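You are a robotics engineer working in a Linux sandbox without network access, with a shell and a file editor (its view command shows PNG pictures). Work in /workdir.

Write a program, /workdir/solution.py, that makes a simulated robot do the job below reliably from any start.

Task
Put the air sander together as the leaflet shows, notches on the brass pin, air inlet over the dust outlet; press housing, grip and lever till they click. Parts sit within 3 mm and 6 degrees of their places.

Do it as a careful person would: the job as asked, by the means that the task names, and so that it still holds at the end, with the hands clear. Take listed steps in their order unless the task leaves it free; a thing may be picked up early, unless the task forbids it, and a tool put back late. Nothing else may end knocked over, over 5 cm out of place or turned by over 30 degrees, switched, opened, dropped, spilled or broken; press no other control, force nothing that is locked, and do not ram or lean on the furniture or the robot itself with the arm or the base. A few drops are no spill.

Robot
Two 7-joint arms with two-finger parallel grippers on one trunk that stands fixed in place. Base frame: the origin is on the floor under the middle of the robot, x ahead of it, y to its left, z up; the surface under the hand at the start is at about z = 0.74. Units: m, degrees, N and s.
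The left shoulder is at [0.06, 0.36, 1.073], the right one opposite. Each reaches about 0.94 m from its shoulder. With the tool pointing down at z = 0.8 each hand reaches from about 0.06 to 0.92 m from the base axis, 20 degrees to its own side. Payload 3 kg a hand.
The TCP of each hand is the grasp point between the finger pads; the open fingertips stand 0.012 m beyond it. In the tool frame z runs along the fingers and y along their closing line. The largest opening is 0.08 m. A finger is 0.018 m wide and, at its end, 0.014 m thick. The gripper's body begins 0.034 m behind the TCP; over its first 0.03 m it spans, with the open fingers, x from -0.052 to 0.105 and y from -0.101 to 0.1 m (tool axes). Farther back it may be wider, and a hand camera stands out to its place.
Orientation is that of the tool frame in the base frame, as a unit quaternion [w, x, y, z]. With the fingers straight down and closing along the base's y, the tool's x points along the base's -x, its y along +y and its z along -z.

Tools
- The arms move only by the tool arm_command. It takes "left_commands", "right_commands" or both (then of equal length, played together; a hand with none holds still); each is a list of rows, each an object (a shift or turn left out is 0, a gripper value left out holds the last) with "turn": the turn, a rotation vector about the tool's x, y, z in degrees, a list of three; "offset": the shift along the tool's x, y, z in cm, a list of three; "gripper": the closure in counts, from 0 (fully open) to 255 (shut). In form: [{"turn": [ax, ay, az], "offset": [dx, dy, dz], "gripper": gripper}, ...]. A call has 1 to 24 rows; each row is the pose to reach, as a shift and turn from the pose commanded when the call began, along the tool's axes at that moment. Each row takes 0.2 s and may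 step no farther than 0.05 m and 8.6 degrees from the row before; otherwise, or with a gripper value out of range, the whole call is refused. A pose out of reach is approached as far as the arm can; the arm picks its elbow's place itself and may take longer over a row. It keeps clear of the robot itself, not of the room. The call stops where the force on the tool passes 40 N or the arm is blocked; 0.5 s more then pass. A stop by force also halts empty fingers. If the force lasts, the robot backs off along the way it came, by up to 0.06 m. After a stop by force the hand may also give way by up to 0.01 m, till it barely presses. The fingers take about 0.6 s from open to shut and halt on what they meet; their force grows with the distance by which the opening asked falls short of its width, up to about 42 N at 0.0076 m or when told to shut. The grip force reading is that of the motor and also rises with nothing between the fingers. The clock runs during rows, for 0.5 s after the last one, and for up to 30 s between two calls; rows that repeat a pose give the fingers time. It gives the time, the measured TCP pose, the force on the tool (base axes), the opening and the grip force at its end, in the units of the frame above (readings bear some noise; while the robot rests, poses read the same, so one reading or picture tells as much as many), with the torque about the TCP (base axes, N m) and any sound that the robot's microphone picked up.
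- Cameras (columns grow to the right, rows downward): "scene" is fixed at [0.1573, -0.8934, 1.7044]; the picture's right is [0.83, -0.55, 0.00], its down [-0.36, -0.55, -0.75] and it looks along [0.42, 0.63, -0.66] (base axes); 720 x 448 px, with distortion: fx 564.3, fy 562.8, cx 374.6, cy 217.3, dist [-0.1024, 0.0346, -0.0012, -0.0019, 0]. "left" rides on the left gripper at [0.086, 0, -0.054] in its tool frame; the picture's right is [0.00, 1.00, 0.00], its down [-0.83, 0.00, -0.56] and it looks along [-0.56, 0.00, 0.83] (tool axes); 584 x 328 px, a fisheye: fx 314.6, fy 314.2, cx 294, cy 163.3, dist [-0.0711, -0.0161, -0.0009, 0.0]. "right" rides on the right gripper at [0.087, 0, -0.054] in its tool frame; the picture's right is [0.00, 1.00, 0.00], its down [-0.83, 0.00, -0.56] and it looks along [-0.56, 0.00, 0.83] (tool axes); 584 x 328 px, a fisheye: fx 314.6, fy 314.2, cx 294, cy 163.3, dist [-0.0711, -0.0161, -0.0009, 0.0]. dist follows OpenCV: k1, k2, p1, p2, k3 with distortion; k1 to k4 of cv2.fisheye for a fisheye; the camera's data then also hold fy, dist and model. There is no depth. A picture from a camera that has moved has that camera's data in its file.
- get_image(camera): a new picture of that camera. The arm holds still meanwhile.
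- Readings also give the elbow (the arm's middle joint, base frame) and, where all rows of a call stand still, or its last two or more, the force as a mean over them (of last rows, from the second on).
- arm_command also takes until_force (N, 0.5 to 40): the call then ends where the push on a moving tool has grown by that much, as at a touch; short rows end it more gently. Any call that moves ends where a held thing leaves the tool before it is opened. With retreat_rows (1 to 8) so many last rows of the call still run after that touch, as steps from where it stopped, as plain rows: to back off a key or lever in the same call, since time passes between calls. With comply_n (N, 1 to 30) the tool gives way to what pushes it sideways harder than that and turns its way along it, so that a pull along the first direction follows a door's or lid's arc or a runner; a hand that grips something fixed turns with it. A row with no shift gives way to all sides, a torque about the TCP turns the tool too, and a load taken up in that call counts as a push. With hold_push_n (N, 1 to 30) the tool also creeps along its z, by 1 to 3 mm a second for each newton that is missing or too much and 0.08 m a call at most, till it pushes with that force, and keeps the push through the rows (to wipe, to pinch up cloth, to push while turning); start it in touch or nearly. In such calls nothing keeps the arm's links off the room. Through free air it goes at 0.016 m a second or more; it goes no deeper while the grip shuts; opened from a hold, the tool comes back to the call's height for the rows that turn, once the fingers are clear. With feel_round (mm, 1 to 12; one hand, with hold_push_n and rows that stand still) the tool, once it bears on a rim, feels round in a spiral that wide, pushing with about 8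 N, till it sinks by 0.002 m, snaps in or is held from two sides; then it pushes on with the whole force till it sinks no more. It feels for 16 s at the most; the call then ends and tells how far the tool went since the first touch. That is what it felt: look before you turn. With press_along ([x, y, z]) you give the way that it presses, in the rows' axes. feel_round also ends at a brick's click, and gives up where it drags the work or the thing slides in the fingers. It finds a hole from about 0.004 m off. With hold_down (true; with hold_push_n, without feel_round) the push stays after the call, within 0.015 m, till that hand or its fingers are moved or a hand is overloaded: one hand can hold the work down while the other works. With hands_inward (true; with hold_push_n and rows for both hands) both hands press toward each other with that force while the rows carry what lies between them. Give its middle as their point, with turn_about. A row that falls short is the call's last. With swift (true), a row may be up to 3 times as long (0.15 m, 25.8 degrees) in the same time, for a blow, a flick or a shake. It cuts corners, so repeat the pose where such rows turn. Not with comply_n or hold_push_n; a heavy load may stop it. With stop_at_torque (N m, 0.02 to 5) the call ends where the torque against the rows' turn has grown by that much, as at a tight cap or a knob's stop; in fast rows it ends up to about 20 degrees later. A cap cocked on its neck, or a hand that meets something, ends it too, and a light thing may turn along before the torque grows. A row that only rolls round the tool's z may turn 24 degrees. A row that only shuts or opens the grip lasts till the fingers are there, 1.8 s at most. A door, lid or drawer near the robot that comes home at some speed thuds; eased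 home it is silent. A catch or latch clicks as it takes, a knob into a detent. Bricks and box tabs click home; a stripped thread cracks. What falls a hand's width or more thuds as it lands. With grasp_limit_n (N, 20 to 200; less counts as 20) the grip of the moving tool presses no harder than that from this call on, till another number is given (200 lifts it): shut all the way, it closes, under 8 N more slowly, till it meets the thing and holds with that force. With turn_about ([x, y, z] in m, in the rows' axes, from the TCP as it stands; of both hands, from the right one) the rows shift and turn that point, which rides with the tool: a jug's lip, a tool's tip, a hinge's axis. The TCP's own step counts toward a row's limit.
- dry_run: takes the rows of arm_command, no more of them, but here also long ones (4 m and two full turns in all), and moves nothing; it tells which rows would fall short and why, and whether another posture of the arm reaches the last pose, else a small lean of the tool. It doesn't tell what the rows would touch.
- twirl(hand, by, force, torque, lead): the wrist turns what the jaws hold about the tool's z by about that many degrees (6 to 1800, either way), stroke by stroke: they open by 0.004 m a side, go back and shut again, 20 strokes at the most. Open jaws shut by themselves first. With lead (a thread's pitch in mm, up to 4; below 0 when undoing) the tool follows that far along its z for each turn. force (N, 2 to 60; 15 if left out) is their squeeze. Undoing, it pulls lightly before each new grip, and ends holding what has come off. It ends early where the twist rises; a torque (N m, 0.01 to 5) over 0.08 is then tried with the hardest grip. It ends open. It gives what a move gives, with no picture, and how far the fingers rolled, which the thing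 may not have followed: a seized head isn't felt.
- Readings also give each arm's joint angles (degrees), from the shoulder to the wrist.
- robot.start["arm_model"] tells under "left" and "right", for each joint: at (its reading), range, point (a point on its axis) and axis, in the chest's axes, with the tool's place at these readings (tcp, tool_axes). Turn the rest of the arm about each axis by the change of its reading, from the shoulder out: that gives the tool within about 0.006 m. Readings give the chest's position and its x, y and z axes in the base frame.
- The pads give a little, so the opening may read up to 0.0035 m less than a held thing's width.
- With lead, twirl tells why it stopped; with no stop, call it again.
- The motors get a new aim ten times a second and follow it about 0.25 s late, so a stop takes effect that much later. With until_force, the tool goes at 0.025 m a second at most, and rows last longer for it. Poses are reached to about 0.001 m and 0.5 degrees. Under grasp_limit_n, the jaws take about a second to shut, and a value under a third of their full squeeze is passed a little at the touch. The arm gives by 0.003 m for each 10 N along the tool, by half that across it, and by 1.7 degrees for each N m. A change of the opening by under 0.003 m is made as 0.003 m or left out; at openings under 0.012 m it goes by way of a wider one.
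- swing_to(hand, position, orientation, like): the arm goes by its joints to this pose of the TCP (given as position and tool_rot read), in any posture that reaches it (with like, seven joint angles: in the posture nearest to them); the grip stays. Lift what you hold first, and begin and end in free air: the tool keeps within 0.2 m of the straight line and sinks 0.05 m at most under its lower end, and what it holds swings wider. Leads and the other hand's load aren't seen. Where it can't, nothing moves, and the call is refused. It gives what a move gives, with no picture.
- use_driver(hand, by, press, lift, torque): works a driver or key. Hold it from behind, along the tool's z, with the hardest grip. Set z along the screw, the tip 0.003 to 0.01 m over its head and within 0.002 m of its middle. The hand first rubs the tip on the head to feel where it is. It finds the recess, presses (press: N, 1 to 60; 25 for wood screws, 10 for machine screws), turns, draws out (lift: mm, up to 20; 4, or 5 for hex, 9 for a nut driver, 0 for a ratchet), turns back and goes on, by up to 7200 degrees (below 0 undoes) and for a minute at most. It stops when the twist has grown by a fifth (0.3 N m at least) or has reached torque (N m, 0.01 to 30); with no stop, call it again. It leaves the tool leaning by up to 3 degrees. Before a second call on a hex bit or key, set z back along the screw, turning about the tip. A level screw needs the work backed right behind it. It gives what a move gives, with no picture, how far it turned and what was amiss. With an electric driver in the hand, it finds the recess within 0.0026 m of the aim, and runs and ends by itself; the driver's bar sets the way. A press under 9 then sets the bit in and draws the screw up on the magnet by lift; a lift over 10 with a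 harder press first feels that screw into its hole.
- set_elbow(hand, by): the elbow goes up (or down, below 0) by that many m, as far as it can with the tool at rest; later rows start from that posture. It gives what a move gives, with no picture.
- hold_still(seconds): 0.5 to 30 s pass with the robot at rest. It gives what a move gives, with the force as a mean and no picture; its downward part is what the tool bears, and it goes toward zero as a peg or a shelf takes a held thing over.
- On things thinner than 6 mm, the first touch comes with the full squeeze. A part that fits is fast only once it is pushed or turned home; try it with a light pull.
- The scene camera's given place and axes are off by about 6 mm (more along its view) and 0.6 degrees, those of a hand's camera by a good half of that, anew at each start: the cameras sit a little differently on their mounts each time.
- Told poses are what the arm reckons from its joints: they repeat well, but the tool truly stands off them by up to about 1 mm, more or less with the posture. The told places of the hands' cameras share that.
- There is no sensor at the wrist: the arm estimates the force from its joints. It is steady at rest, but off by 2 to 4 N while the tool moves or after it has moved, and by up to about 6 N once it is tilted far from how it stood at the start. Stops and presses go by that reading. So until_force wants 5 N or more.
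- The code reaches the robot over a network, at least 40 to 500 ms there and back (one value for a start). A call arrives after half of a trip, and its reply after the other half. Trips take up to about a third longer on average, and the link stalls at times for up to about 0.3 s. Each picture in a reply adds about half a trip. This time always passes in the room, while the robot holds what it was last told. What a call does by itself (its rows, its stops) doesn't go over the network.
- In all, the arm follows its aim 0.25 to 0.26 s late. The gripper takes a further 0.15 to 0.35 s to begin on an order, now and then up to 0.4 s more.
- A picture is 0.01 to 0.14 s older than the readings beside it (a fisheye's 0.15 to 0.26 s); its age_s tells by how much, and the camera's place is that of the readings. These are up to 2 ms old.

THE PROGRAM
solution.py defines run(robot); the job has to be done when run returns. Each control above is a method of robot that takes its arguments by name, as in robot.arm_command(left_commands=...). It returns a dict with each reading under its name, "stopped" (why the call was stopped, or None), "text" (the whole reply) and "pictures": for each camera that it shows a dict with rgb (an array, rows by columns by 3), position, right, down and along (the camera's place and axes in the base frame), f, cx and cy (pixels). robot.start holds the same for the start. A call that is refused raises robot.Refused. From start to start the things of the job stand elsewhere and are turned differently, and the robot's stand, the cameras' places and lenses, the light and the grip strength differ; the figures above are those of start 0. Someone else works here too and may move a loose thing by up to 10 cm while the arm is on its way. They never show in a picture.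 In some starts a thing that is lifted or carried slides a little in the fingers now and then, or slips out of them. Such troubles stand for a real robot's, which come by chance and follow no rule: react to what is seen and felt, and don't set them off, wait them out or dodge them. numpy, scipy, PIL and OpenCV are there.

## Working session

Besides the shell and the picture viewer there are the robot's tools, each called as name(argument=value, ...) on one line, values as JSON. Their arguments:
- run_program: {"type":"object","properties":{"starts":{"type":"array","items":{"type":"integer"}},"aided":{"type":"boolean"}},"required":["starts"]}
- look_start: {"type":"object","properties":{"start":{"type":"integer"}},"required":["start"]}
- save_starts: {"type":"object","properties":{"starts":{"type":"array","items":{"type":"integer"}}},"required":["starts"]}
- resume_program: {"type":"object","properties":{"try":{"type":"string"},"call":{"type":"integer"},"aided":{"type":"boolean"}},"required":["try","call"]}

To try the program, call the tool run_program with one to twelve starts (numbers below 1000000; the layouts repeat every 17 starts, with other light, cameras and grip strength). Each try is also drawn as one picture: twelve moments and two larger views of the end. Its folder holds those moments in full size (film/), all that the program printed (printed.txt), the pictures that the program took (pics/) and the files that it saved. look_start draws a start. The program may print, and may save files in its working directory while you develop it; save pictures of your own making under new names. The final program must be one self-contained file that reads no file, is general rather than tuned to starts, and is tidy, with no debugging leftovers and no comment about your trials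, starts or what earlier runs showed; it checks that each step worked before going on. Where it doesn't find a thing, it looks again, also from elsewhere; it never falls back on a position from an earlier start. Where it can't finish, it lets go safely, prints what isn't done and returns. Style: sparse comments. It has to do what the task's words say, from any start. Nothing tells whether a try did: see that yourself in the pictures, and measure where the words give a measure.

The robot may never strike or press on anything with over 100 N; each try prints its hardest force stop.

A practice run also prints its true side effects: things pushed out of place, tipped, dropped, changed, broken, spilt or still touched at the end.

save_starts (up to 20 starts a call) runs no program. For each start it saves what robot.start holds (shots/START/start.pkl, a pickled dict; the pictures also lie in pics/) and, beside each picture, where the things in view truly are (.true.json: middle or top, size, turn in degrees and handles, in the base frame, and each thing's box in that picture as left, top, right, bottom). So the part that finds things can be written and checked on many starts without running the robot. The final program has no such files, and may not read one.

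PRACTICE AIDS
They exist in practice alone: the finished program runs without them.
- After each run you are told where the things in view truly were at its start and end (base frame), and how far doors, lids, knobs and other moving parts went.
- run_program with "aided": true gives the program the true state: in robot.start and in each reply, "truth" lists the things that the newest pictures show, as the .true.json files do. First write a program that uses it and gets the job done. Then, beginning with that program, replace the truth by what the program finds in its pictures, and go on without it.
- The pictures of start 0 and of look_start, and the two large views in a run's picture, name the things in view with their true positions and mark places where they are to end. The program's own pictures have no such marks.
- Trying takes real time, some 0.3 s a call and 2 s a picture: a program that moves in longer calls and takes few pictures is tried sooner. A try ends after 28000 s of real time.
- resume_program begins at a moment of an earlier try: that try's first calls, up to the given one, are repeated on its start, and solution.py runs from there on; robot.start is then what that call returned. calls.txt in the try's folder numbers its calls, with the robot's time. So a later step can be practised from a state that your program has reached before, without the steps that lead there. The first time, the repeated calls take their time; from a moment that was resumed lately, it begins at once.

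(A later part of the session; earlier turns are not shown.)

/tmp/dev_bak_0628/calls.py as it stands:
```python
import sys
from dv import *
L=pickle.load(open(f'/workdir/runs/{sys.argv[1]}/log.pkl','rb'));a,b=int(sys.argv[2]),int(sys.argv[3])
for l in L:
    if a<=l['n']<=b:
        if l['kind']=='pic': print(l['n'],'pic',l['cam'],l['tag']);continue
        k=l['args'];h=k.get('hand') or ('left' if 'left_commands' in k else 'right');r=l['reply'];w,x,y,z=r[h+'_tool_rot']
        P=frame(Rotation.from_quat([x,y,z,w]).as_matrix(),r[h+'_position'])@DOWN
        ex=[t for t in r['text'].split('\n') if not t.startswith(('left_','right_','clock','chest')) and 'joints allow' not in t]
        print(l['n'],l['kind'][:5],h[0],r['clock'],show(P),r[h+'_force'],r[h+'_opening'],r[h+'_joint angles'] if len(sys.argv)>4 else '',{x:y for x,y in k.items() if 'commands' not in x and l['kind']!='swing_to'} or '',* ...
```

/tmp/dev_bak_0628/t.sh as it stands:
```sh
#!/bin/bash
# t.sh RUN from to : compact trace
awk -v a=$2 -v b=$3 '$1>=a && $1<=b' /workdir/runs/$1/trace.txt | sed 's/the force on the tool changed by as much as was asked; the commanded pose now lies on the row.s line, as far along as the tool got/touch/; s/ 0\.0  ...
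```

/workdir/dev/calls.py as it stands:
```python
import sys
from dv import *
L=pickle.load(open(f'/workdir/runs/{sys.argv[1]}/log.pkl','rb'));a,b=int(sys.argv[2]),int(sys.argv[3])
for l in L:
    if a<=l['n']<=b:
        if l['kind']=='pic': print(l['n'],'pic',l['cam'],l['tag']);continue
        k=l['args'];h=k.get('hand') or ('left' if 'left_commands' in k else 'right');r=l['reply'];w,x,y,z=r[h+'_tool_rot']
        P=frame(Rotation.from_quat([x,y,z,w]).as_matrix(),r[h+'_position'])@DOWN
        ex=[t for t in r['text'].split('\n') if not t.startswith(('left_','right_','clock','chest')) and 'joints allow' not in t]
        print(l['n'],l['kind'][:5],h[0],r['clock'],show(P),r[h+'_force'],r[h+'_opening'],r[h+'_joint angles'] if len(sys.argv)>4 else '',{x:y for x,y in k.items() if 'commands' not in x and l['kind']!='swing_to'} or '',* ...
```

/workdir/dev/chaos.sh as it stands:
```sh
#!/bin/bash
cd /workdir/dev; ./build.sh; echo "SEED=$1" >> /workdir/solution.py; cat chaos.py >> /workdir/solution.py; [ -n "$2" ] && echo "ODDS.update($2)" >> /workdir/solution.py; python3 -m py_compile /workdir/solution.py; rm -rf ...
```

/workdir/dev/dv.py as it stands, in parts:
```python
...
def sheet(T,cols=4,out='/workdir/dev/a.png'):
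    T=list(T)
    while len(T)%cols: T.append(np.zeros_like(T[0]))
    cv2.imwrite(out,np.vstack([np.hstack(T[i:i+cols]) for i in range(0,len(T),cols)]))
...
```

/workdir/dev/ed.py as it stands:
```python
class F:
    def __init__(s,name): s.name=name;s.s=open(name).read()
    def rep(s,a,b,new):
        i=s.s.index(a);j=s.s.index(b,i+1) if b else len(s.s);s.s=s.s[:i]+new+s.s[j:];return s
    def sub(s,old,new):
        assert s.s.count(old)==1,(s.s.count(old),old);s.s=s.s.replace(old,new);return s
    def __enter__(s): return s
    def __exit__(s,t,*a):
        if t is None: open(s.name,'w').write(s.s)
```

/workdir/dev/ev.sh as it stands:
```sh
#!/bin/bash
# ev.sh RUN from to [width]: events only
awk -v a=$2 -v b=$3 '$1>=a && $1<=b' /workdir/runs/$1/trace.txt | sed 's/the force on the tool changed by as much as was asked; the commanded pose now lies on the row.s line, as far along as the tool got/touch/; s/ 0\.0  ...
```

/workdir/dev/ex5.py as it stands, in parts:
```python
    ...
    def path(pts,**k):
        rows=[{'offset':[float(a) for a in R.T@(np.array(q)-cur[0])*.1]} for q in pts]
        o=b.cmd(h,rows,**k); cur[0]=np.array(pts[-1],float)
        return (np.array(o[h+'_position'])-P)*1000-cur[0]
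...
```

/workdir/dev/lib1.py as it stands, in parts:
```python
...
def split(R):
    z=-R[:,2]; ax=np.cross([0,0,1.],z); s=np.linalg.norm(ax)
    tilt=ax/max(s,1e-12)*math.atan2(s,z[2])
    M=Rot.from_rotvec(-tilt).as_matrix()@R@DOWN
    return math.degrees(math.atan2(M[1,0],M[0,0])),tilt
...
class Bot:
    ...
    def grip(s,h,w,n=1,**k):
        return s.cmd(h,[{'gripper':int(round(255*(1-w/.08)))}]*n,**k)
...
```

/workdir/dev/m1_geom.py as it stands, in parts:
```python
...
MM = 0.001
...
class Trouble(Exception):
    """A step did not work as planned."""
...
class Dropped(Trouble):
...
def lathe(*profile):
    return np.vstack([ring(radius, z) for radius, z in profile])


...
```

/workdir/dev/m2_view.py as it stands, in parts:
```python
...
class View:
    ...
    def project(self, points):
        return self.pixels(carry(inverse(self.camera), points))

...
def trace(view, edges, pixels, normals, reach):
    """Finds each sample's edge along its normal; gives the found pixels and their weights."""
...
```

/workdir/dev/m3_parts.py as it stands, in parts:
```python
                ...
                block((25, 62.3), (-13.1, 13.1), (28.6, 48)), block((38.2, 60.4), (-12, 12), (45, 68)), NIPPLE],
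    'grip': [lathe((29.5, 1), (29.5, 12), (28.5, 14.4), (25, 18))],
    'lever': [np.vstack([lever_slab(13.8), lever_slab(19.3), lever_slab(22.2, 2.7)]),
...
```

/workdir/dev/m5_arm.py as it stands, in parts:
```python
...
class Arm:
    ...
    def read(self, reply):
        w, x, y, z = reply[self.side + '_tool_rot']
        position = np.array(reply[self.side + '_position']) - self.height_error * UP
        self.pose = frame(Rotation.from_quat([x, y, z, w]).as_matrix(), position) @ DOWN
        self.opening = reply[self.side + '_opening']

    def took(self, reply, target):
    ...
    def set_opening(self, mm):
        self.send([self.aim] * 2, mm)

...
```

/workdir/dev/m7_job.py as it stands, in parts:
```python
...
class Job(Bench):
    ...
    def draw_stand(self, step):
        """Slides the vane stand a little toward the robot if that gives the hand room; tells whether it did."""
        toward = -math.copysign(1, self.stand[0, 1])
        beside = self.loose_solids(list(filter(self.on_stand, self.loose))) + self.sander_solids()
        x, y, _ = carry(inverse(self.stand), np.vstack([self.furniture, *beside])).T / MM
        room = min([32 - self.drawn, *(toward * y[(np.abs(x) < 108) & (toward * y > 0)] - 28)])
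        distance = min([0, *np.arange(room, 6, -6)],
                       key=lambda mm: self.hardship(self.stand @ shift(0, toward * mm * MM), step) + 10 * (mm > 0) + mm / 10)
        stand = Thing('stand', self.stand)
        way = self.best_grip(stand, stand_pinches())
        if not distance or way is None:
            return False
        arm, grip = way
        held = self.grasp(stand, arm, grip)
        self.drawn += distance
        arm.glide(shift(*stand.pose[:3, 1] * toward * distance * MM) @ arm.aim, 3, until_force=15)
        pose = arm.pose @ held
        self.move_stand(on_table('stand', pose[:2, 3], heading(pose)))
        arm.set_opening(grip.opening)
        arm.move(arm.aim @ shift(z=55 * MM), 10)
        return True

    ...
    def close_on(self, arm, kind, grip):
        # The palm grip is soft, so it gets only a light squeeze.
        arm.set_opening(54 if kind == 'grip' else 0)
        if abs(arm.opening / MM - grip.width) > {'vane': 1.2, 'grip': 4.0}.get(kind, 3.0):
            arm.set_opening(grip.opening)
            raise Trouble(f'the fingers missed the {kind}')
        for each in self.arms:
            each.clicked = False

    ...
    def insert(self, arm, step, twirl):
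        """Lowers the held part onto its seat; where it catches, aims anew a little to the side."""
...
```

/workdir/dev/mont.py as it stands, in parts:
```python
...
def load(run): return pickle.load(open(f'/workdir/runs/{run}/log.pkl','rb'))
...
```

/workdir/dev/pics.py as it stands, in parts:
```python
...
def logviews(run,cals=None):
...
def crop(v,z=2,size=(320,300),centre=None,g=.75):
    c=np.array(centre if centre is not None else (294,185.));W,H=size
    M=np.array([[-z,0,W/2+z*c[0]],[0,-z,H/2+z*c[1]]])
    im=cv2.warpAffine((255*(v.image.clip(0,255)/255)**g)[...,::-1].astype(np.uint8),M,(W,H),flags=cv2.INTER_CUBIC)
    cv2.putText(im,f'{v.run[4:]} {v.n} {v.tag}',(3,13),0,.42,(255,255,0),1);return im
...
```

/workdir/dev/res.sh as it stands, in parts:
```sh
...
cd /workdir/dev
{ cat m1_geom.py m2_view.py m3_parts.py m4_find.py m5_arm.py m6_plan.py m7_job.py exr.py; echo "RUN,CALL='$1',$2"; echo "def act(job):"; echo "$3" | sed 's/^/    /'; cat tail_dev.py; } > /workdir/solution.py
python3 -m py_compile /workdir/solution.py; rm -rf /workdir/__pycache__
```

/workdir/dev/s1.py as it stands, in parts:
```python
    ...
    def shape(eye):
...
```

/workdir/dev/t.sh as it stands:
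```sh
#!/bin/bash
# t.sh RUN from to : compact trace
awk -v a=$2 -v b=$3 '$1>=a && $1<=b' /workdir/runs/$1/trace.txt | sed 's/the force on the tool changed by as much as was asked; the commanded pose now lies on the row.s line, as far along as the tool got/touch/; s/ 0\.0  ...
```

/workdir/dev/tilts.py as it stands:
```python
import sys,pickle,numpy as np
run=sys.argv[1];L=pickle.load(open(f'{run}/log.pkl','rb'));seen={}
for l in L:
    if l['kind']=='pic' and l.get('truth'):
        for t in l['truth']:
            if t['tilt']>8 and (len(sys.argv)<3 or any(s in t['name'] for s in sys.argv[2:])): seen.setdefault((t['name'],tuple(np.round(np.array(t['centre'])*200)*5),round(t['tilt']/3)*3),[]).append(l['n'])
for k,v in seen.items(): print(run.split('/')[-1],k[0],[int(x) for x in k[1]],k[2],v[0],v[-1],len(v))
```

```bash
cd /workdir/dev; cat > /tmp/e.py <<'E'
import sys;sys.path.insert(0,'/workdir/dev')
from ed import F
with F('m3_parts.py') as f:
    f.sub("lathe((29.5, 1), (29.5, 12)","lathe((28.5, 0), (29.5, 1), (29.5, 12)")
with F('m5_arm.py') as f:
    f.sub("        self.opening = reply[self.side + '_opening']\n","        self.opening, self.squeeze = reply[self.side + '_opening'], reply[self.side + '_finger_force']\n")
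with F('m7_job.py') as f:
    f.rep("        # The palm grip is soft, so","            arm.set_opening(grip.opening)\n            raise Trouble(f'the fingers missed",'''        # The palm grip is soft, so it gets only a light squeeze, and time to spring back.
        for opening in (54, 54) if kind == 'grip' else (0,):
            arm.set_opening(opening)
        if arm.squeeze < 1.5 or abs(arm.opening / MM - grip.width) > {'vane': 1.2, 'grip': 6.0}.get(kind, 3.0):
''')
E
python3 /tmp/e.py; python3 tilts.py ../runs/023_start17 vane; ./ev.sh 023_start17 290 1120 150 | grep -v "locate .* -> (None\|= relocate\|> relocate\|= examine -> \[" | awk '{k=$2$3$4; if(k==p && $2=="=") next; p=k; print}' | head -100
```

```text
023_start17 rotor vane [770, -125, 750] 90 285 323 8
023_start17 rotor vane [745, -125, 750] 90 335 343 3
023_start17 rotor vane [750, -125, 750] 90 352 547 39
023_start17 rotor vane [740, -280, 745] 69 456 1426 176
023_start17 rotor vane [705, -410, 745] 90 568 576 3
023_start17 rotor vane [590, -40, 875] 180 605 605 1
023_start17 rotor vane [590, -40, 805] 180 613 1426 149
 311 locate vane -> ([777 -115 751 | -108 90 0.0] 0.98)
 319 locate vane -> ([776 -115 749 | -109 90 0.0] 1.00)
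 319 > draw_stand vane 1
 339 locate vane -> ([743 -139 750 | 71 90 0.0] 0.98)
 339 > draw_stand vane 1
 339 > make_way vane[743 -139 750 | 71 90 0.0] vane 1
 339 > pick vane[743 -139 750 | 71 90 0.0] right Grip([-11 0 12 | -147 -56 142.2] w2/13 c21 0)
 346 X advance Trouble('the hand met something on its way to the vane')
 356 locate vane -> ([744 -138 750 | 71 90 0.0] 1.00)
 356 > draw_stand vane 1
 356 > make_way vane[744 -138 750 | 71 90 0.0] vane 1
 356 X advance Trouble('the vane cannot be reached')
 360 > pick vane[765 -153 746 | 91.3] right Grip([-3 1 29 | 0 0 -4.0] w2/28 c1 180)
 387 > pick vane[766 -193 746 | 91.4] right Grip([-3 1 29 | 0 0 -4.0] w2/28 c1 180)
 414 > pick vane[767 -233 746 | 91.1] right Grip([-3 1 29 | 0 0 -4.0] w2/28 c1 180)
 440 > pick vane[768 -274 746 | 91.1] right Grip([3 1 29 | 0 0 -4.0] w2/28 c2 0)
 451 CHAOS drop vane [765 -270 820 | 91 0 -3.8]
 451 X advance Dropped('the vane has slipped out of the fingers')
 451 > search vane
 471 locate vane -> ([756 -279 746 | 88 -4 -77.0] 0.68)
 475 locate vane -> ([730 -284 752 | 112 18 103.1] 0.72)
 483 locate vane -> ([756 -278 747 | -88 0 90.0] 0.62)
 487 locate vane -> ([729 -282 749 | 98 0 90.0] 0.65)
 487 = inspect -> False
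 487 > search vane
 506 locate vane -> ([755 -278 745 | 88 -4 -77.4] 0.72)
 514 locate vane -> ([731 -278 746 | 91 -0 90.0] 0.64)
 518 locate vane -> ([730 -285 754 | -138 70 -160.6] 0.76)
 518 > make_way vane[753 -276 744 | -138 70 19.4] vane 4
 518 X advance Trouble('the vane cannot be reached')
 527 locate vane -> ([745 -138 750 | 71 90 0.0] 0.97)
 527 > draw_stand vane 4
 527 > make_way vane[745 -138 750 | 71 90 0.0] vane 4
 527 > pick vane[745 -138 750 | 71 90 0.0] right Grip([-11 0 12 | -147 -56 142.2] w2/13 c16 0)
 534 X advance Trouble('the hand met something on its way to the vane')
 543 locate vane -> ([755 -114 750 | -108 90 0.0] 1.00)
 543 > draw_stand vane 4
 543 > make_way vane[755 -114 750 | -108 90 0.0] vane 4
 543 > pick vane[755 -114 750 | -108 90 0.0] right Grip([-11 -0 12 | 147 56 -37.8] w2/13 c19 0)
 554 > put_aside right
 572 locate vane -> ([713 -402 745 | -134 90 0.0] 0.84)
 572 > pick vane[713 -402 744 | -134 90 0.0] right Grip([-8 0 25 | -180 90 0.0] w2/13 c3 0)
 582 > hand_over right vane 4
 627 locate vane -> ([757 -277 746 | -87 0 90.0] 0.63)
 631 locate vane -> ([730 -283 749 | 113 23 99.2] 0.74)
 631 > make_way vane[753 -275 743 | 113 23 -80.8] vane 5
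 631 > survey 
 658 X advance Trouble('the vane cannot be reached')
 670 locate vane -> ([756 -277 746 | -88 0 90.0] 0.57)
 674 locate vane -> ([731 -284 752 | 115 18 103.7] 0.74)
 674 > make_way vane[753 -275 742 | 115 18 -76.3] vane 5
 674 > survey 
 701 X advance Trouble('the vane cannot be reached')
 713 locate vane -> ([730 -278 747 | 92 0 90.0] 0.62)
 717 locate vane -> ([730 -283 749 | 13 90 0.0] 0.62)
 717 = inspect -> False
 717 > search vane
 736 locate vane -> ([756 -277 746 | -87 0 90.0] 0.57)
 740 locate vane -> ([753 -275 746 | 119 15 -72.2] 0.76)
 748 locate vane -> ([731 -278 746 | 92 0 90.0] 0.57)
 752 locate vane -> ([754 -277 748 | -80 0 90.0] 0.64)
 752 = inspect -> False
 752 > search vane
 776 = inspect -> False
 776 > survey 
 816 = inspect -> False
 816 > survey 
 848 X advance Missing('no vane can be found')
 861 > search vane
 885 locate vane -> ([755 -277 746 | -87 0 90.0] 0.61)
 889 locate vane -> ([753 -277 749 | -81 0 90.0] 0.62)
 889 = inspect -> False
 903 > survey 
 942 locate vane -> ([756 -277 746 | -87 0 90.0] 0.65)
 946 locate vane -> ([729 -281 749 | 98 0 90.0] 0.64)
 946 = inspect -> False
 960 > survey 
 987 X advance Missing('no vane can be found')
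 991 > pick plate[562 99 740 | -101.4] left Grip([0 0 15 | 0.0] w47/68 c0 0)
1004 ! heard: thud
1005 CHAOS drop plate [570 25 940 | -99 -0 -0.1]
1005 X advance Dropped('the plate has slipped out of the fingers')
1016 > search plate
1024 > pick plate[566 57 740 | -101.7] left Grip([0 0 15 | 0.0] w47/68 c0 0)
1052 > pick bearing[736 240 740 | 0.0] left Grip([0 0 14 | -60.0] w22/43 c0 90)
1066 CHAOS drop bearing [736 239 841 | -60 3 0.7]
1066 X advance Dropped('the bearing has slipped out of the fingers')
1066 > search bearing
1078 > pick bearing[737 240 740 | 0.0] left Grip([0 0 14 | -60.0] w22/43 c0 90)
1104 > press bearing
1113 > pick housing[498 -214 740 | 84.1] left Grip([0 0 48 | 140.0] w57/80 c3 0)
```

```bash
cd /workdir/dev; cat > at.py <<'E'
# at.py RUN x,y,z ZOOM calls : crops centred on a place
from pics import *
run=sys.argv[1];c=np.array([float(x) for x in sys.argv[2].split(',')])*MM;z=float(sys.argv[3]);V=logviews(run)
vs=[V[min(V,key=lambda k:abs(k-int(n)))] for n in sys.argv[4].split(',')]
sheet([crop(v,z,(380,300),v.project(c[None])[0]) for v in vs],min(4,len(vs)))
E
python3 at.py 023_start17 742,-278,746 4 467,471,475,483,487,510,623,627; python3 - <<'E'
import pickle
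L=pickle.load(open('/workdir/runs/023_start17/log.pkl','rb'))
for l in L:
    if l['kind']=='pic' and l['n']==471: print([t for t in l['truth'] if 'vane' in t['name'] and t['centre'][1]<-.1])
E
```

```text
[{'name': 'rotor vane', 'centre': [0.749, -0.127, 0.751], 'size': [0.01, 0.003, 0.025], 'yaw': 0.0, 'tilt': 90, 'foot_top_z': [0.746, 0.756]}, {'name': 'rotor vane', 'centre': [0.742, -0.278, 0.746], 'size': [0.01, 0.003, 0.025], 'yaw': -92.0, 'tilt': 68, 'foot_top_z': [0.74, 0.752]}, {'name': 'vane stand', 'centre': [0.768, -0.194, 0.748], 'size': [0.203, 0.048, 0.015], 'yaw': -89.0, 'tilt': 0, 'foot_top_z': [0.74, 0.755]}]
```

View /workdir/dev/a.png

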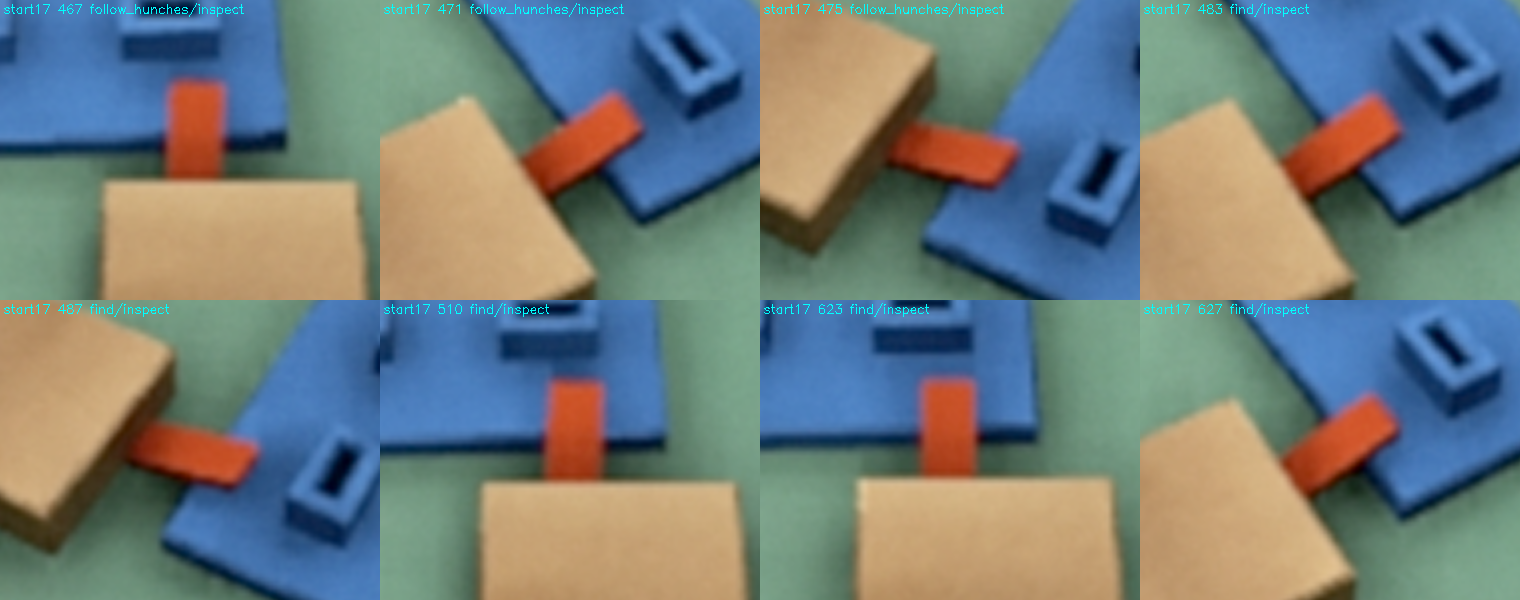

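```bash
cd /workdir/dev; python3 calls.py 023_start17 340 347 | cut -c1-150; ./t.sh 023_start17 339 346 | grep "settle\|lower"; echo; python3 tilts.py ../runs/023_start21 vane; ./t.sh 023_start21 360 480 150 | grep "CHAOS\|locate \|> pick\|X adv\|lower\|settle\|!\|hand_over\|put_aside\|make_way" | head -50; python3 tilts.py ../runs/023_start28 vane;  ./ev.sh 023_start28 200 700 150 | grep -v "locate .* -> (None\|= relocate\|> relocate\|= examine -> \[" | head -50
```

```text
340 arm_c r 512.6 [725.70 -167.10 940.30 | 59.7 0.1 0.2] [1.4, 0.0, -0.6] 0.0796  
341 swing r 514.2 [731.50 -148.50 939.90 | 50.7 -28.2 0.2] [0.3, 1.1, 2.4] 0.0796  
342 arm_c r 517.6 [731.20 -148.20 811.40 | 50.9 -28.2 0.2] [-0.7, 0.8, 2.6] 0.0128  
343 pic right make_way/pick
344 arm_c r 519.1 [740.10 -137.20 786.00 | 51.3 -28.1 0.3] [-0.4, 2.0, 0.6] 0.0128  
345 arm_c r 520.9 [741.50 -135.50 780.60 | 51.3 -28.1 0.3] [0.1, 1.8, 0.6] 0.0128  
346 arm_c r 522.9 [745.00 -131.60 770.10 | 51.3 -28.1 0.3] [-0.5, 2.0, 1.9] 0.0128  {'until_force': 7} stopped in row 7 (right hand): the force on the
347 arm_c r 524.3 [733.20 -145.40 804.70 | 51.3 -28.1 0.3] [0.2, 0.3, 0.4] 0.0128  
 343 settle vane -> ([743.69 -139.61 750.90 | 71.6 90.0 0.0] 0.96)
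 346 = lower 2.50 7 [-291 -368 883] -> 8.61

023_start21 rotor vane [685, -10, 745] 114 361 394 8
023_start21 rotor vane [690, -10, 745] 108 404 429 5
023_start21 rotor vane [690, -10, 745] 105 437 452 3
 375 > relocate vane[681.20 6.79 751.33 | 0.1 0.0 90.0] (view371 view375)
 375 locate vane -> ([674.54 -3.47 751.73 | 67.6 0.5 115.4] 0.92)
 375 = relocate -> True
 383 > relocate vane[695.38 -12.17 741.31 | 67.6 0.5 -64.6] (view379 view383)
 383 locate vane -> ([674.17 -3.64 752.54 | 69.1 1.8 116.4] 0.89)
 383 = relocate -> True
 383 > pick vane[694.97 -11.94 741.40 | 69.1 1.8 -63.6] right Grip([-2.39 -10.60 27.58 | -0.0 70.0 90.0] w9/20 c29.5 0)
 394 settle vane -> ([695.37 -12.85 741.40 | 69.1 1.8 -63.6] 1.00)
 397 = lower 1.00 7 [ 425 -133 895] -> 3.11
 399 X advance Trouble('the fingers missed the vane')
 408 > relocate vane[695.37 -12.85 741.40 | 69.1 1.8 -63.6] (view404 view408)
 408 locate vane -> ([677.92 -6.44 750.40 | 86.3 5.5 111.1] 0.97)
 408 = relocate -> True
 408 > pick vane[701.14 -8.81 741.77 | 86.3 5.5 -68.9] right Grip([0.00 -10.60 25.00 | -90.0 90.0 0.0] w9/20 c29.1 0)
 411 X advance FellShort('the right arm fell short')
 418 > relocate vane[701.14 -8.81 741.77 | 86.3 5.5 -68.9] (view414 view418)
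 418 locate vane -> ([677.68 -6.33 750.30 | -93.2 -7.3 -110.2] 0.97)
 418 = relocate -> True
 418 > pick vane[701.05 -8.73 741.93 | -93.2 -7.3 69.8] left Grip([-0.00 10.60 25.00 | 90.0 90.0 0.0] w9/20 c31.9 0)
 429 settle vane -> ([701.00 -9.18 741.93 | -94.9 -7.3 69.8] 0.97)
 432 = lower 1.00 7 [354 89 931] -> 4.53
 432 X advance Trouble('the hand met something on its way to the vane')
 441 > relocate vane[701.00 -9.18 741.93 | -94.9 -7.3 69.8] (view437 view441)
 441 locate vane -> ([677.56 -5.73 749.82 | 79.8 -5.8 110.4] 0.91)
 441 = relocate -> True
 441 > pick vane[700.79 -8.99 741.80 | 79.8 -5.8 -69.6] right Grip([0.00 -10.60 25.00 | -90.0 90.0 0.0] w9/20 c18.7 0)
 452 settle vane -> ([700.71 -9.58 741.80 | 80.4 -5.8 -69.6] 1.00)
 455 = lower 1.00 7 [ 328 -152 932] -> 2.03
 457 > hand_over right vane 5
 472 = lower 1.50 7 [236 669 705] -> 0.19
 475 = hand_over -> (left Grip([3.00 -0.00 29.50 | 180.0] w2/28 c0.0 180))
023_start28 rotor vane [765, -85, 745] 105 196 228 8
023_start28 rotor vane [770, -85, 745] 111 239 347 19
023_start28 rotor vane [765, -85, 745] 111 358 483 25
023_start28 rotor vane [580, -340, 740] 90 502 510 3
023_start28 rotor vane [535, 0, 870] 180 539 539 1
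023_start28 rotor vane [535, 0, 805] 180 549 1023 81
 216 locate vane -> ([752 -80 746 | 72 0 90.0] 0.90)
 224 locate vane -> ([775 -87 746 | -107 0 90.0] 0.91)
 224 > pick vane[775 -87 746 | -107 0 90.0] right Grip([2 10 27 | 180 70 90.0] w9/20 c11 0)
 233 X advance Dropped('the vane has slipped out of the fingers')
 233 > search vane
 266 locate vane -> ([779 -83 749 | -80 21 107.7] 1.00)
 274 locate vane -> ([755 -85 743 | 90 12 74.5] 1.00)
 274 > make_way vane[755 -85 742 | 90 12 74.5] vane 1
 274 X advance Trouble('the vane cannot be reached')
 278 > pick vane[785 -48 746 | 107.2] right Grip([3 0 29 | 0.0] w2/28 c3 0)
 311 > pick vane[797 -86 746 | 107.2] right Grip([3 0 29 | 0.0] w2/28 c3 0)
 343 > pick vane[808 -124 746 | 107.2] right Grip([-3 0 29 | 0.0] w2/28 c2 180)
 369 > pick vane[820 -163 746 | 107.1] right Grip([-3 1 29 | 0 0 -4.0] w2/28 c3 180)
 400 locate vane -> ([755 -85 743 | -91 -13 -73.0] 0.99)
 400 > make_way vane[755 -85 742 | -91 -13 -73.0] vane 5
 400 > survey 
 427 X advance Trouble('the vane cannot be reached')
 439 locate vane -> ([755 -85 743 | 90 14 75.0] 1.00)
 439 > make_way vane[755 -85 742 | 90 14 75.0] vane 5
 439 > survey 
 466 X advance Trouble('the vane cannot be reached')
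 479 locate vane -> ([755 -84 743 | 90 10 75.3] 1.00)
 479 > make_way vane[755 -84 742 | 90 10 75.3] vane 5
 479 > pick vane[755 -84 742 | 90 10 75.3] right Grip([-1 12 9 | -36 -65 -56.4] w9/20 c8 0)
 488 > put_aside right
 506 locate vane -> ([574 -349 741 | 134 0 90.0] 0.94)
 506 > pick vane[574 -349 741 | 134 0 90.0] right Grip([0 10 -3 | -90 -90 0.0] w9/20 c8 0)
 516 > hand_over right vane 5
 559 > pick plate[817 285 740 | 91.3] left Grip([0 0 15 | -170.0] w47/68 c1 0)
 589 > pick bearing[704 166 740 | 0.0] left Grip([0 0 14 | -60.0] w22/43 c0 315)
 593 X advance Trouble('the bearing is not where it was')
 606 locate bearing -> ([665 212 740 | 172.6] 0.97)
 606 > pick bearing[665 212 740 | 172.6] left Grip([0 0 14 | 120.0] w22/43 c0 135)
 620 ! heard: thud
 621 CHAOS drop bearing [554 32 940 | -76 -0 0.1]
 621 X advance Dropped('the bearing has slipped out of the fingers')
 636 > search bearing
 649 > pick bearing[586 83 740 | 0.0] left Grip([0 0 14 | -100.0] w22/43 c15 0)
 682 > press bearing
 690 > pick housing[506 -119 740 | -173.1] left Grip([0 0 48 | -170.0] w57/80 c1 0)
```

```bash
cd /workdir/dev; cat > vd.py <<'E'
# where dropped vanes came to rest, in the stand's frame
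import sys,pickle,numpy as np,re
run=sys.argv[1];L=[l for l in pickle.load(open(f'{run}/log.pkl','rb')) if l['kind']=='pic' and l.get('truth')]
T=open(f'{run}/trace.txt').read().split('\n');st=None
drops=[int(l.split()[0]) for l in T if "X advance Dropped('the vane" in l]
for n in drops:
    before=[t for l in L if l['n']<n for t in l['truth']];st=[t for t in before if t['name']=='vane stand'][-1];base=[t for t in before if t['name']=='sander base'][-1]
    old=[np.array(t['centre']) for l in L if n-40<l['n']<n for t in l['truth'] if t['name']=='rotor vane' and t['tilt']>20]
    got=[t for l in L if n<l['n']<n+45 for t in l['truth'] if t['name']=='rotor vane' and t['tilt']>20 and t['centre'][2]<.8 and all(np.linalg.norm(o-t['centre'])>.002 for o in old)]
    if not got: print(run[-11:],n,'upright');continue
    t=got[0];a=np.radians(st['yaw']);d=(np.array(t['centre'])-st['centre'])[:2]*1e3
    x,y=d@[np.cos(a),np.sin(a)],d@[-np.sin(a),np.cos(a)]
    print(run[-11:],n,f"stand x{x:.0f} y{y:.0f} z{(np.array(t['foot_top_z'])-.74)*1e3} tilt{t['tilt']} tobase{np.linalg.norm(np.array(t['centre'][:2])-base['centre'][:2])*1e3:.0f}")
E
for r in ../runs/017* ../runs/02[023]*; do python3 vd.py $r; done
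```

```text
017_start10 336 upright
017_start11 608 stand x-414 y-248 z[ 0. 10.] tilt90 tobase245
017_start13 203 upright
017_start13 580 upright
017_start13 673 upright
017_start15 280 stand x-128 y-84 z[0. 3.] tilt90 tobase85
/017_start7 443 upright
020_start11 296 stand x-104 y-140 z[0. 3.] tilt90 tobase93
020_start11 443 stand x-224 y-289 z[0. 3.] tilt90 tobase100
020_start15 467 stand x-22 y-167 z[0. 3.] tilt90 tobase194
/020_start7 270 stand x-90 y-44 z[0. 3.] tilt90 tobase263
/020_start7 305 stand x-90 y-44 z[0. 3.] tilt90 tobase263
/020_start7 501 stand x-122 y-116 z[0. 3.] tilt90 tobase190
/020_start7 593 stand x66 y-79 z[0. 3.] tilt90 tobase369
/020_start8 373 stand x-113 y-73 z[0. 3.] tilt90 tobase104
/020_start8 509 stand x-129 y-81 z[0. 3.] tilt90 tobase91
/020_start9 331 stand x-121 y-47 z[0. 3.] tilt90 tobase131
022_start13 347 stand x-68 y-62 z[0. 3.] tilt90 tobase131
022_start13 381 stand x-68 y-62 z[0. 3.] tilt90 tobase131
023_start17 280 stand x-67 y-18 z[ 6. 16.] tilt90 tobase206
023_start17 451 stand x84 y-26 z[ 0. 12.] tilt68 tobase274
023_start19 208 stand x-81 y-97 z[0. 3.] tilt90 tobase127
023_start19 315 stand x-60 y-63 z[0. 3.] tilt90 tobase167
023_start20 279 stand x-146 y-320 z[0. 3.] tilt90 tobase183
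023_start20 329 stand x-274 y-307 z[0. 3.] tilt90 tobase77
023_start20 447 stand x127 y-19 z[0. 3.] tilt90 tobase489
023_start21 356 stand x-82 y26 z[ 0. 13.] tilt113 tobase271
023_start22 310 stand x-17 y-62 z[0. 3.] tilt90 tobase283
023_start22 447 upright
023_start22 498 upright
023_start23 380 stand x256 y-135 z[0. 3.] tilt90 tobase437
023_start23 423 stand x-92 y-296 z[0. 3.] tilt90 tobase166
023_start23 515 upright
023_start24 302 upright
023_start24 424 upright
023_start25 307 stand x22 y-43 z[0. 3.] tilt90 tobase237
023_start25 398 upright
023_start26 322 upright
023_start26 428 upright
023_start26 515 upright
023_start27 462 stand x116 y-0 z[0. 3.] tilt90 tobase359
023_start28 191 stand x-13 y-31 z[ 0. 10.] tilt104 tobase235
023_start28 233 stand x-11 y-27 z[ 0. 12.] tilt110 tobase239
```

```bash
cd /workdir/dev; for s in 21 22; do echo == $s; grep -n " ! " ../runs/023_start$s/trace.txt | grep -v "changed by as much\|heard: [a-z, ]*$\|left the tool" | cut -c1-220; done; n=$(grep "X advance Trouble('the right arm was stopped" ../runs/023_start22/trace.txt | awk '{print $1}'); ./t.sh 023_start22 $((n-16)) $((n+8)) 150 | tail -22; python3 calls.py 023_start22 $((n-4)) $((n+1)) | cut -c1-220
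```

```text
== 21
443: 650      ! stopped in row 16 (right hand): the force on the tool passed its limit at 40 N (the readings are from after the stop); the commanded pose is now the measured one
== 22
 488 settle vane -> ([793.02 -220.52 746.30 | 87.6] 1.00)
 488 > pick vane[793.02 -220.52 746.30 | 87.6] right Grip([3.00 0.00 29.50 | 0.0] w2/28 c1.6 0)
 492 settle vane -> ([793.57 -221.00 746.30 | 88.1] 0.87)
 492 foot [793.57 -221.00 746.30 | 88.1] -> [795.31 -221.06 746.36 | 88.1]
 495 = lower 2.50 7 [ 0 0 1000] -> -0.24
 497 > insert right vane 5 0
 498 X aim_point Dropped('the vane has slipped out of the fingers')
 498 X insert Dropped('the vane has slipped out of the fingers')
 498 X advance Dropped('the vane has slipped out of the fingers')
 498 > advance vane 5
 498 > search vane
 499 ! stopped in row 1 (right hand): the held thing left the tool; the commanded pose is now the measured one
 499 X search Trouble('the right arm was stopped on its way')
 499 X find Trouble('the right arm was stopped on its way')
 499 X advance Trouble('the right arm was stopped on its way')
 499 > advance vane 5
 499 > search vane
 504 > inspect vane[794.93 -220.68 746.30 | 87.5]
 507 settle vane -> ([794.74 -220.56 746.30 | 87.6] 1.00)
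 507 > pick vane[794.74 -220.56 746.30 | 87.6] right Grip([3.00 0.00 29.50 | 0.0] w2/28 c1.6 0)
495 arm_c r 880.2 [796.10 -218.10 775.90 | 88.1 -0.2 0.0] [-1.4, 0.7, 1.7] 0.0279  {'until_force': 7}
496 arm_c r 881.7 [796.00 -218.20 776.10 | 88.1 -0.2 0.0] [-1.3, 0.6, 1.9] 0.002  
497 arm_c r 884.1 [795.70 -218.10 816.70 | 88.1 -0.2 0.0] [-1.0, -0.1, -0.5] 0.002  
498 arm_c r 885.6 [795.50 -218.00 856.10 | 88.1 -0.2 0.0] [-0.5, 0.7, -0.4] 0.0  
499 arm_c r 886.2 [795.80 -218.00 857.20 | 88.1 -0.2 0.0] [-1.5, 0.7, -0.5] 0.0   stopped in row 1 (right hand): the held thing left the tool; the commanded pose is now the measured one
500 arm_c r 887.8 [795.40 -217.80 940.60 | 88.1 -0.2 0.0] [-0.2, 0.7, -0.1] 0.0  
```

```bash
cd /workdir/dev; n=$(grep "CHAOS drop housing" ../runs/023_start23/trace.txt | awk '{print $1}'); ./t.sh 023_start23 $n $((n+190)) 160 | grep "CHAOS\|locate \|> pick\|X adv\|lower\|settle\|!\|hand_over\|put_aside\|make_way" | head -40; python3 tilts.py ../runs/023_start23 housing
```

```text
 734 CHAOS drop housing [651.60 49.10 940.13 | 95.3 0.3 -0.2]
 734 X advance Dropped('the housing has slipped out of the fingers')
 777 > relocate housing[840.45 13.19 765.81 | 0.0 0.0 90.0] (view765 view777)
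 777 locate housing -> ([872.15 6.95 768.21 | -59.8 13.1 88.9] 0.72)
 777 = relocate -> True
 791 > relocate housing[872.15 6.95 768.48 | -59.8 13.1 88.9] (view779 view791)
 791 locate housing -> ([871.50 6.85 768.96 | -59.7 14.2 88.8] 0.72)
 791 = relocate -> True
 791 > pick housing[871.50 6.85 768.49 | -59.7 14.2 88.8] left Grip([-4.95 4.95 44.17 | -45.0 -88.6 -0.0] w57/75 c11.1 0)
 796 settle housing -> ([871.21 7.38 768.20 | -59.0 14.2 88.8] 0.70)
 799 = lower 2.50 7 [-271 434 859] -> 1.65
 799 X advance Trouble('the hand met something on its way to the housing')
 817 > relocate housing[871.21 7.38 768.20 | -59.0 14.2 88.8] (view805 view817)
 817 locate housing -> ([871.89 7.13 767.99 | -59.9 14.1 88.1] 0.71)
 817 = relocate -> True
 817 > pick housing[871.89 7.13 768.48 | -59.9 14.1 88.1] left Grip([-4.95 4.95 44.26 | 135.0 87.9 0.0] w57/75 c12.7 0)
 829 settle housing -> ([871.52 6.97 768.14 | -59.8 14.1 88.1] 0.74)
 833 = lower 2.50 7 [-270 437 858] -> 1.67
 833 X advance Trouble('the hand met something on its way to the housing')
 851 > relocate housing[871.52 6.97 768.14 | -59.8 14.1 88.1] (view839 view851)
 851 locate housing -> ([871.85 6.95 768.41 | -59.9 13.9 88.4] 0.73)
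 851 = relocate -> True
 851 > pick housing[871.85 6.95 768.48 | -59.9 13.9 88.4] left Grip([-4.81 4.81 13.67 | -45.0 -76.2 -0.0] w57/65 c15.4 0)
 863 settle housing -> ([871.46 7.43 768.08 | -59.3 13.9 88.4] 0.68)
 866 = lower 2.50 7 [-444 318 838] -> 3.03
 866 X advance Trouble('the hand met something on its way to the housing')
 884 > relocate housing[871.46 7.43 768.08 | -59.3 13.9 88.4] (view872 view884)
 884 locate housing -> ([871.75 7.12 768.39 | -59.6 14.3 88.4] 0.72)
 884 = relocate -> True
 884 > pick housing[871.75 7.12 768.49 | -59.6 14.3 88.4] left Grip([-4.95 4.95 44.22 | -45.0 -88.2 -0.0] w57/75 c15.6 0)
 896 settle housing -> ([871.36 7.26 768.20 | -59.1 14.3 88.4] 0.67)
 899 = lower 2.50 7 [-272 432 860] -> 1.43
 901 > hand_over left housing
 915 = lower 1.50 7 [-158 -686 710] -> 0.21
 918 = hand_over -> (right Grip([49.00 0.00 69.00 | 180.0] w24/42 c1.0 0))
 918 > put_aside right
023_start23 sander housing [855, -35, 765] 90 737 896 20
```

```bash
cd /workdir/dev; ./t.sh 023_start21 625 702 160 | head -50; python3 calls.py 023_start21 644 656 | cut -c1-200; python3 calls.py 023_start23 797 799 | cut -c1-200;  python3 at.py 023_start23 855,-35,765 2 765,777,796,817; cp a.png b.png;  python3 pics.py 1.2 4 023_start21:640,644,648,653,657,661,665; python3 - <<'E'
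import cv2,numpy as np
a=cv2.imread('a.png');b=cv2.imread('b.png');w=min(a.shape[1],b.shape[1]);cv2.imwrite('a.png',np.vstack([b[:,:w],a[:,:w]]))
E
```

```text
 626 = lower 2.50 7 [ 3 2 1000] -> -0.12
 628 > hand_over left housing
 640 = lower 1.50 7 [-323 -637 700] -> 0.45
 643 = hand_over -> (right Grip([49.00 0.00 61.00 | 180.0] w24/42 c0.0 0))
 643 > put_aside right
 650 ! stopped in row 16 (right hand): the force on the tool passed its limit at 40 N (the readings are from after the stop); the commanded pose is now the meas
 650 = lower 1.00 6 -> 5.33
 652 > advance housing
 652 > inspect housing[392.00 -196.00 740.00 | -135.0]
 656 settle housing -> ([391.02 -197.06 740.00 | -134.2] 0.90)
 656 > pick housing[391.02 -197.06 740.00 | -134.2] right Grip([0.00 0.00 48.00 | -160.0] w57/80 c0.8 0)
 660 settle housing -> ([391.84 -196.78 740.00 | -134.6] 0.83)
 663 = lower 2.50 7 [ 0 0 1000] -> -0.51
 665 fit housing_edges view665 d [-0.22 0.10 0.00 | 0.6] 0.61
 666 > insert right housing 0
 671 fit <lambda> view671 d [-0.41 -0.03 -0.36 | -1.9 -2.3 -0.0] 0.90
 671 fit base_edges view671 d [-0.61 0.47 0.00 | 0.1] 1.00
 671 = aim_point -> [434.46 59.80 780.00 | 167.9]
 676 = lower 1.50 13 -> 0.36
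 678 > advance housing
 678 > examine housing
 679 fit base_edges view679 d [-0.47 -0.35 0.00 | 0.1] 0.80
 679 fit fitted_edges view679 d [0.14 0.06 0.33 | -0.8 0.1 -0.0] 0.94
 679 = examine -> [434.84 60.02 780.33 | 167.2 0.1 -0.0]
 679 > press housing
 681 = lower 1.50 6 -> 5.99
 682 = lower 1.00 18 -> 16.99
 683 ! stopped in row 15 (right hand): touch heard: snap
 683 = lower 1.00 28 -> 15.79
 684 > advance palm grip
 684 > inspect grip[692.04 309.72 740.00 | 0.0]
 694 settle grip -> ([689.18 312.58 740.00 | 0.0] 1.00)
 694 > pick grip[689.18 312.58 740.00 | 0.0] left Grip([0.00 0.00 15.00 | -40.0] w54/80 c0.0 180)
 698 settle grip -> ([688.85 313.00 740.00 | 0.0] 1.00)
 701 = lower 2.50 7 [ 0 0 1000] -> 0.09
 702 ! stopped in row 2 (left hand): the held thing left the tool; the commanded pose is now the measured one
644 swing l 1095.8 [440.40 233.90 1086.00 | 41.0 25.8 -17.5] [-0.3, -2.2, 0.1] 0.0669  
645 swing l 1097.3 [394.50 371.90 1067.80 | 20.7 8.2 -12.3] [0.6, -1.6, -0.2] 0.0669  
646 swing l 1098.9 [350.20 500.30 1051.20 | -0.1 0.1 -0.3] [-0.2, -2.3, 2.0] 0.0669  
647 swing r 1101.9 [422.50 -133.70 994.00 | 95.9 -18.5 -11.7] [0.7, 0.8, -0.3] 0.0241  
648 swing r 1104.2 [357.10 -231.40 939.00 | 45.0 0.0 -0.1] [-0.3, 1.7, 0.9] 0.0241  
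649 arm_c r 1107.8 [357.00 -231.60 815.10 | 45.0 -0.1 -0.1] [-0.5, 1.6, 1.1] 0.0241  
650 arm_c r 1111.5 [357.20 -231.60 801.10 | 45.0 0.0 -0.1] [0.5, 2.1, 0.3] 0.0241  {'until_force': 6} stops so far: 1, the hardest at 40 N stopped in row 16 (right hand): the force on the tool passed 
651 arm_c r 1112.7 [356.90 -231.70 801.00 | 45.0 -0.1 -0.1] [0.0, 2.2, 0.3] 0.047   stops so far: 1, the hardest at 40 N
652 arm_c r 1114.7 [356.70 -231.90 856.50 | 45.0 -0.1 -0.1] [-0.1, 0.4, -0.1] 0.047   stops so far: 1, the hardest at 40 N
653 arm_c r 1116.2 [357.10 -231.90 939.80 | 45.0 -0.1 -0.1] [0.8, 0.5, 0.9] 0.047   stops so far: 1, the hardest at 40 N
654 swing r 1117.5 [355.30 -259.80 939.50 | 60.1 -0.3 -0.0] [1.5, 1.4, -0.7] 0.047   stops so far: 1, the hardest at 40 N
655 arm_c r 1118.7 [354.70 -260.00 919.10 | 60.1 -0.3 -0.0] [0.1, 1.3, 0.8] 0.0801   stops so far: 1, the hardest at 40 N
656 pic right find/inspect
797 arm_c l 1316.7 [824.10 -1.20 797.60 | -148.3 0.0 30.9] [1.0, -1.3, -0.6] 0.075  
798 arm_c l 1318.5 [826.10 -3.60 792.30 | -148.3 0.0 30.9] [2.0, -1.6, -0.7] 0.075  
799 arm_c l 1321.0 [830.80 -12.80 777.10 | -148.2 0.0 30.8] [1.4, -1.0, -0.4] 0.075  {'until_force': 7} stopped in row 9 (left hand): the force on the tool changed by as much as was asked; the command
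```

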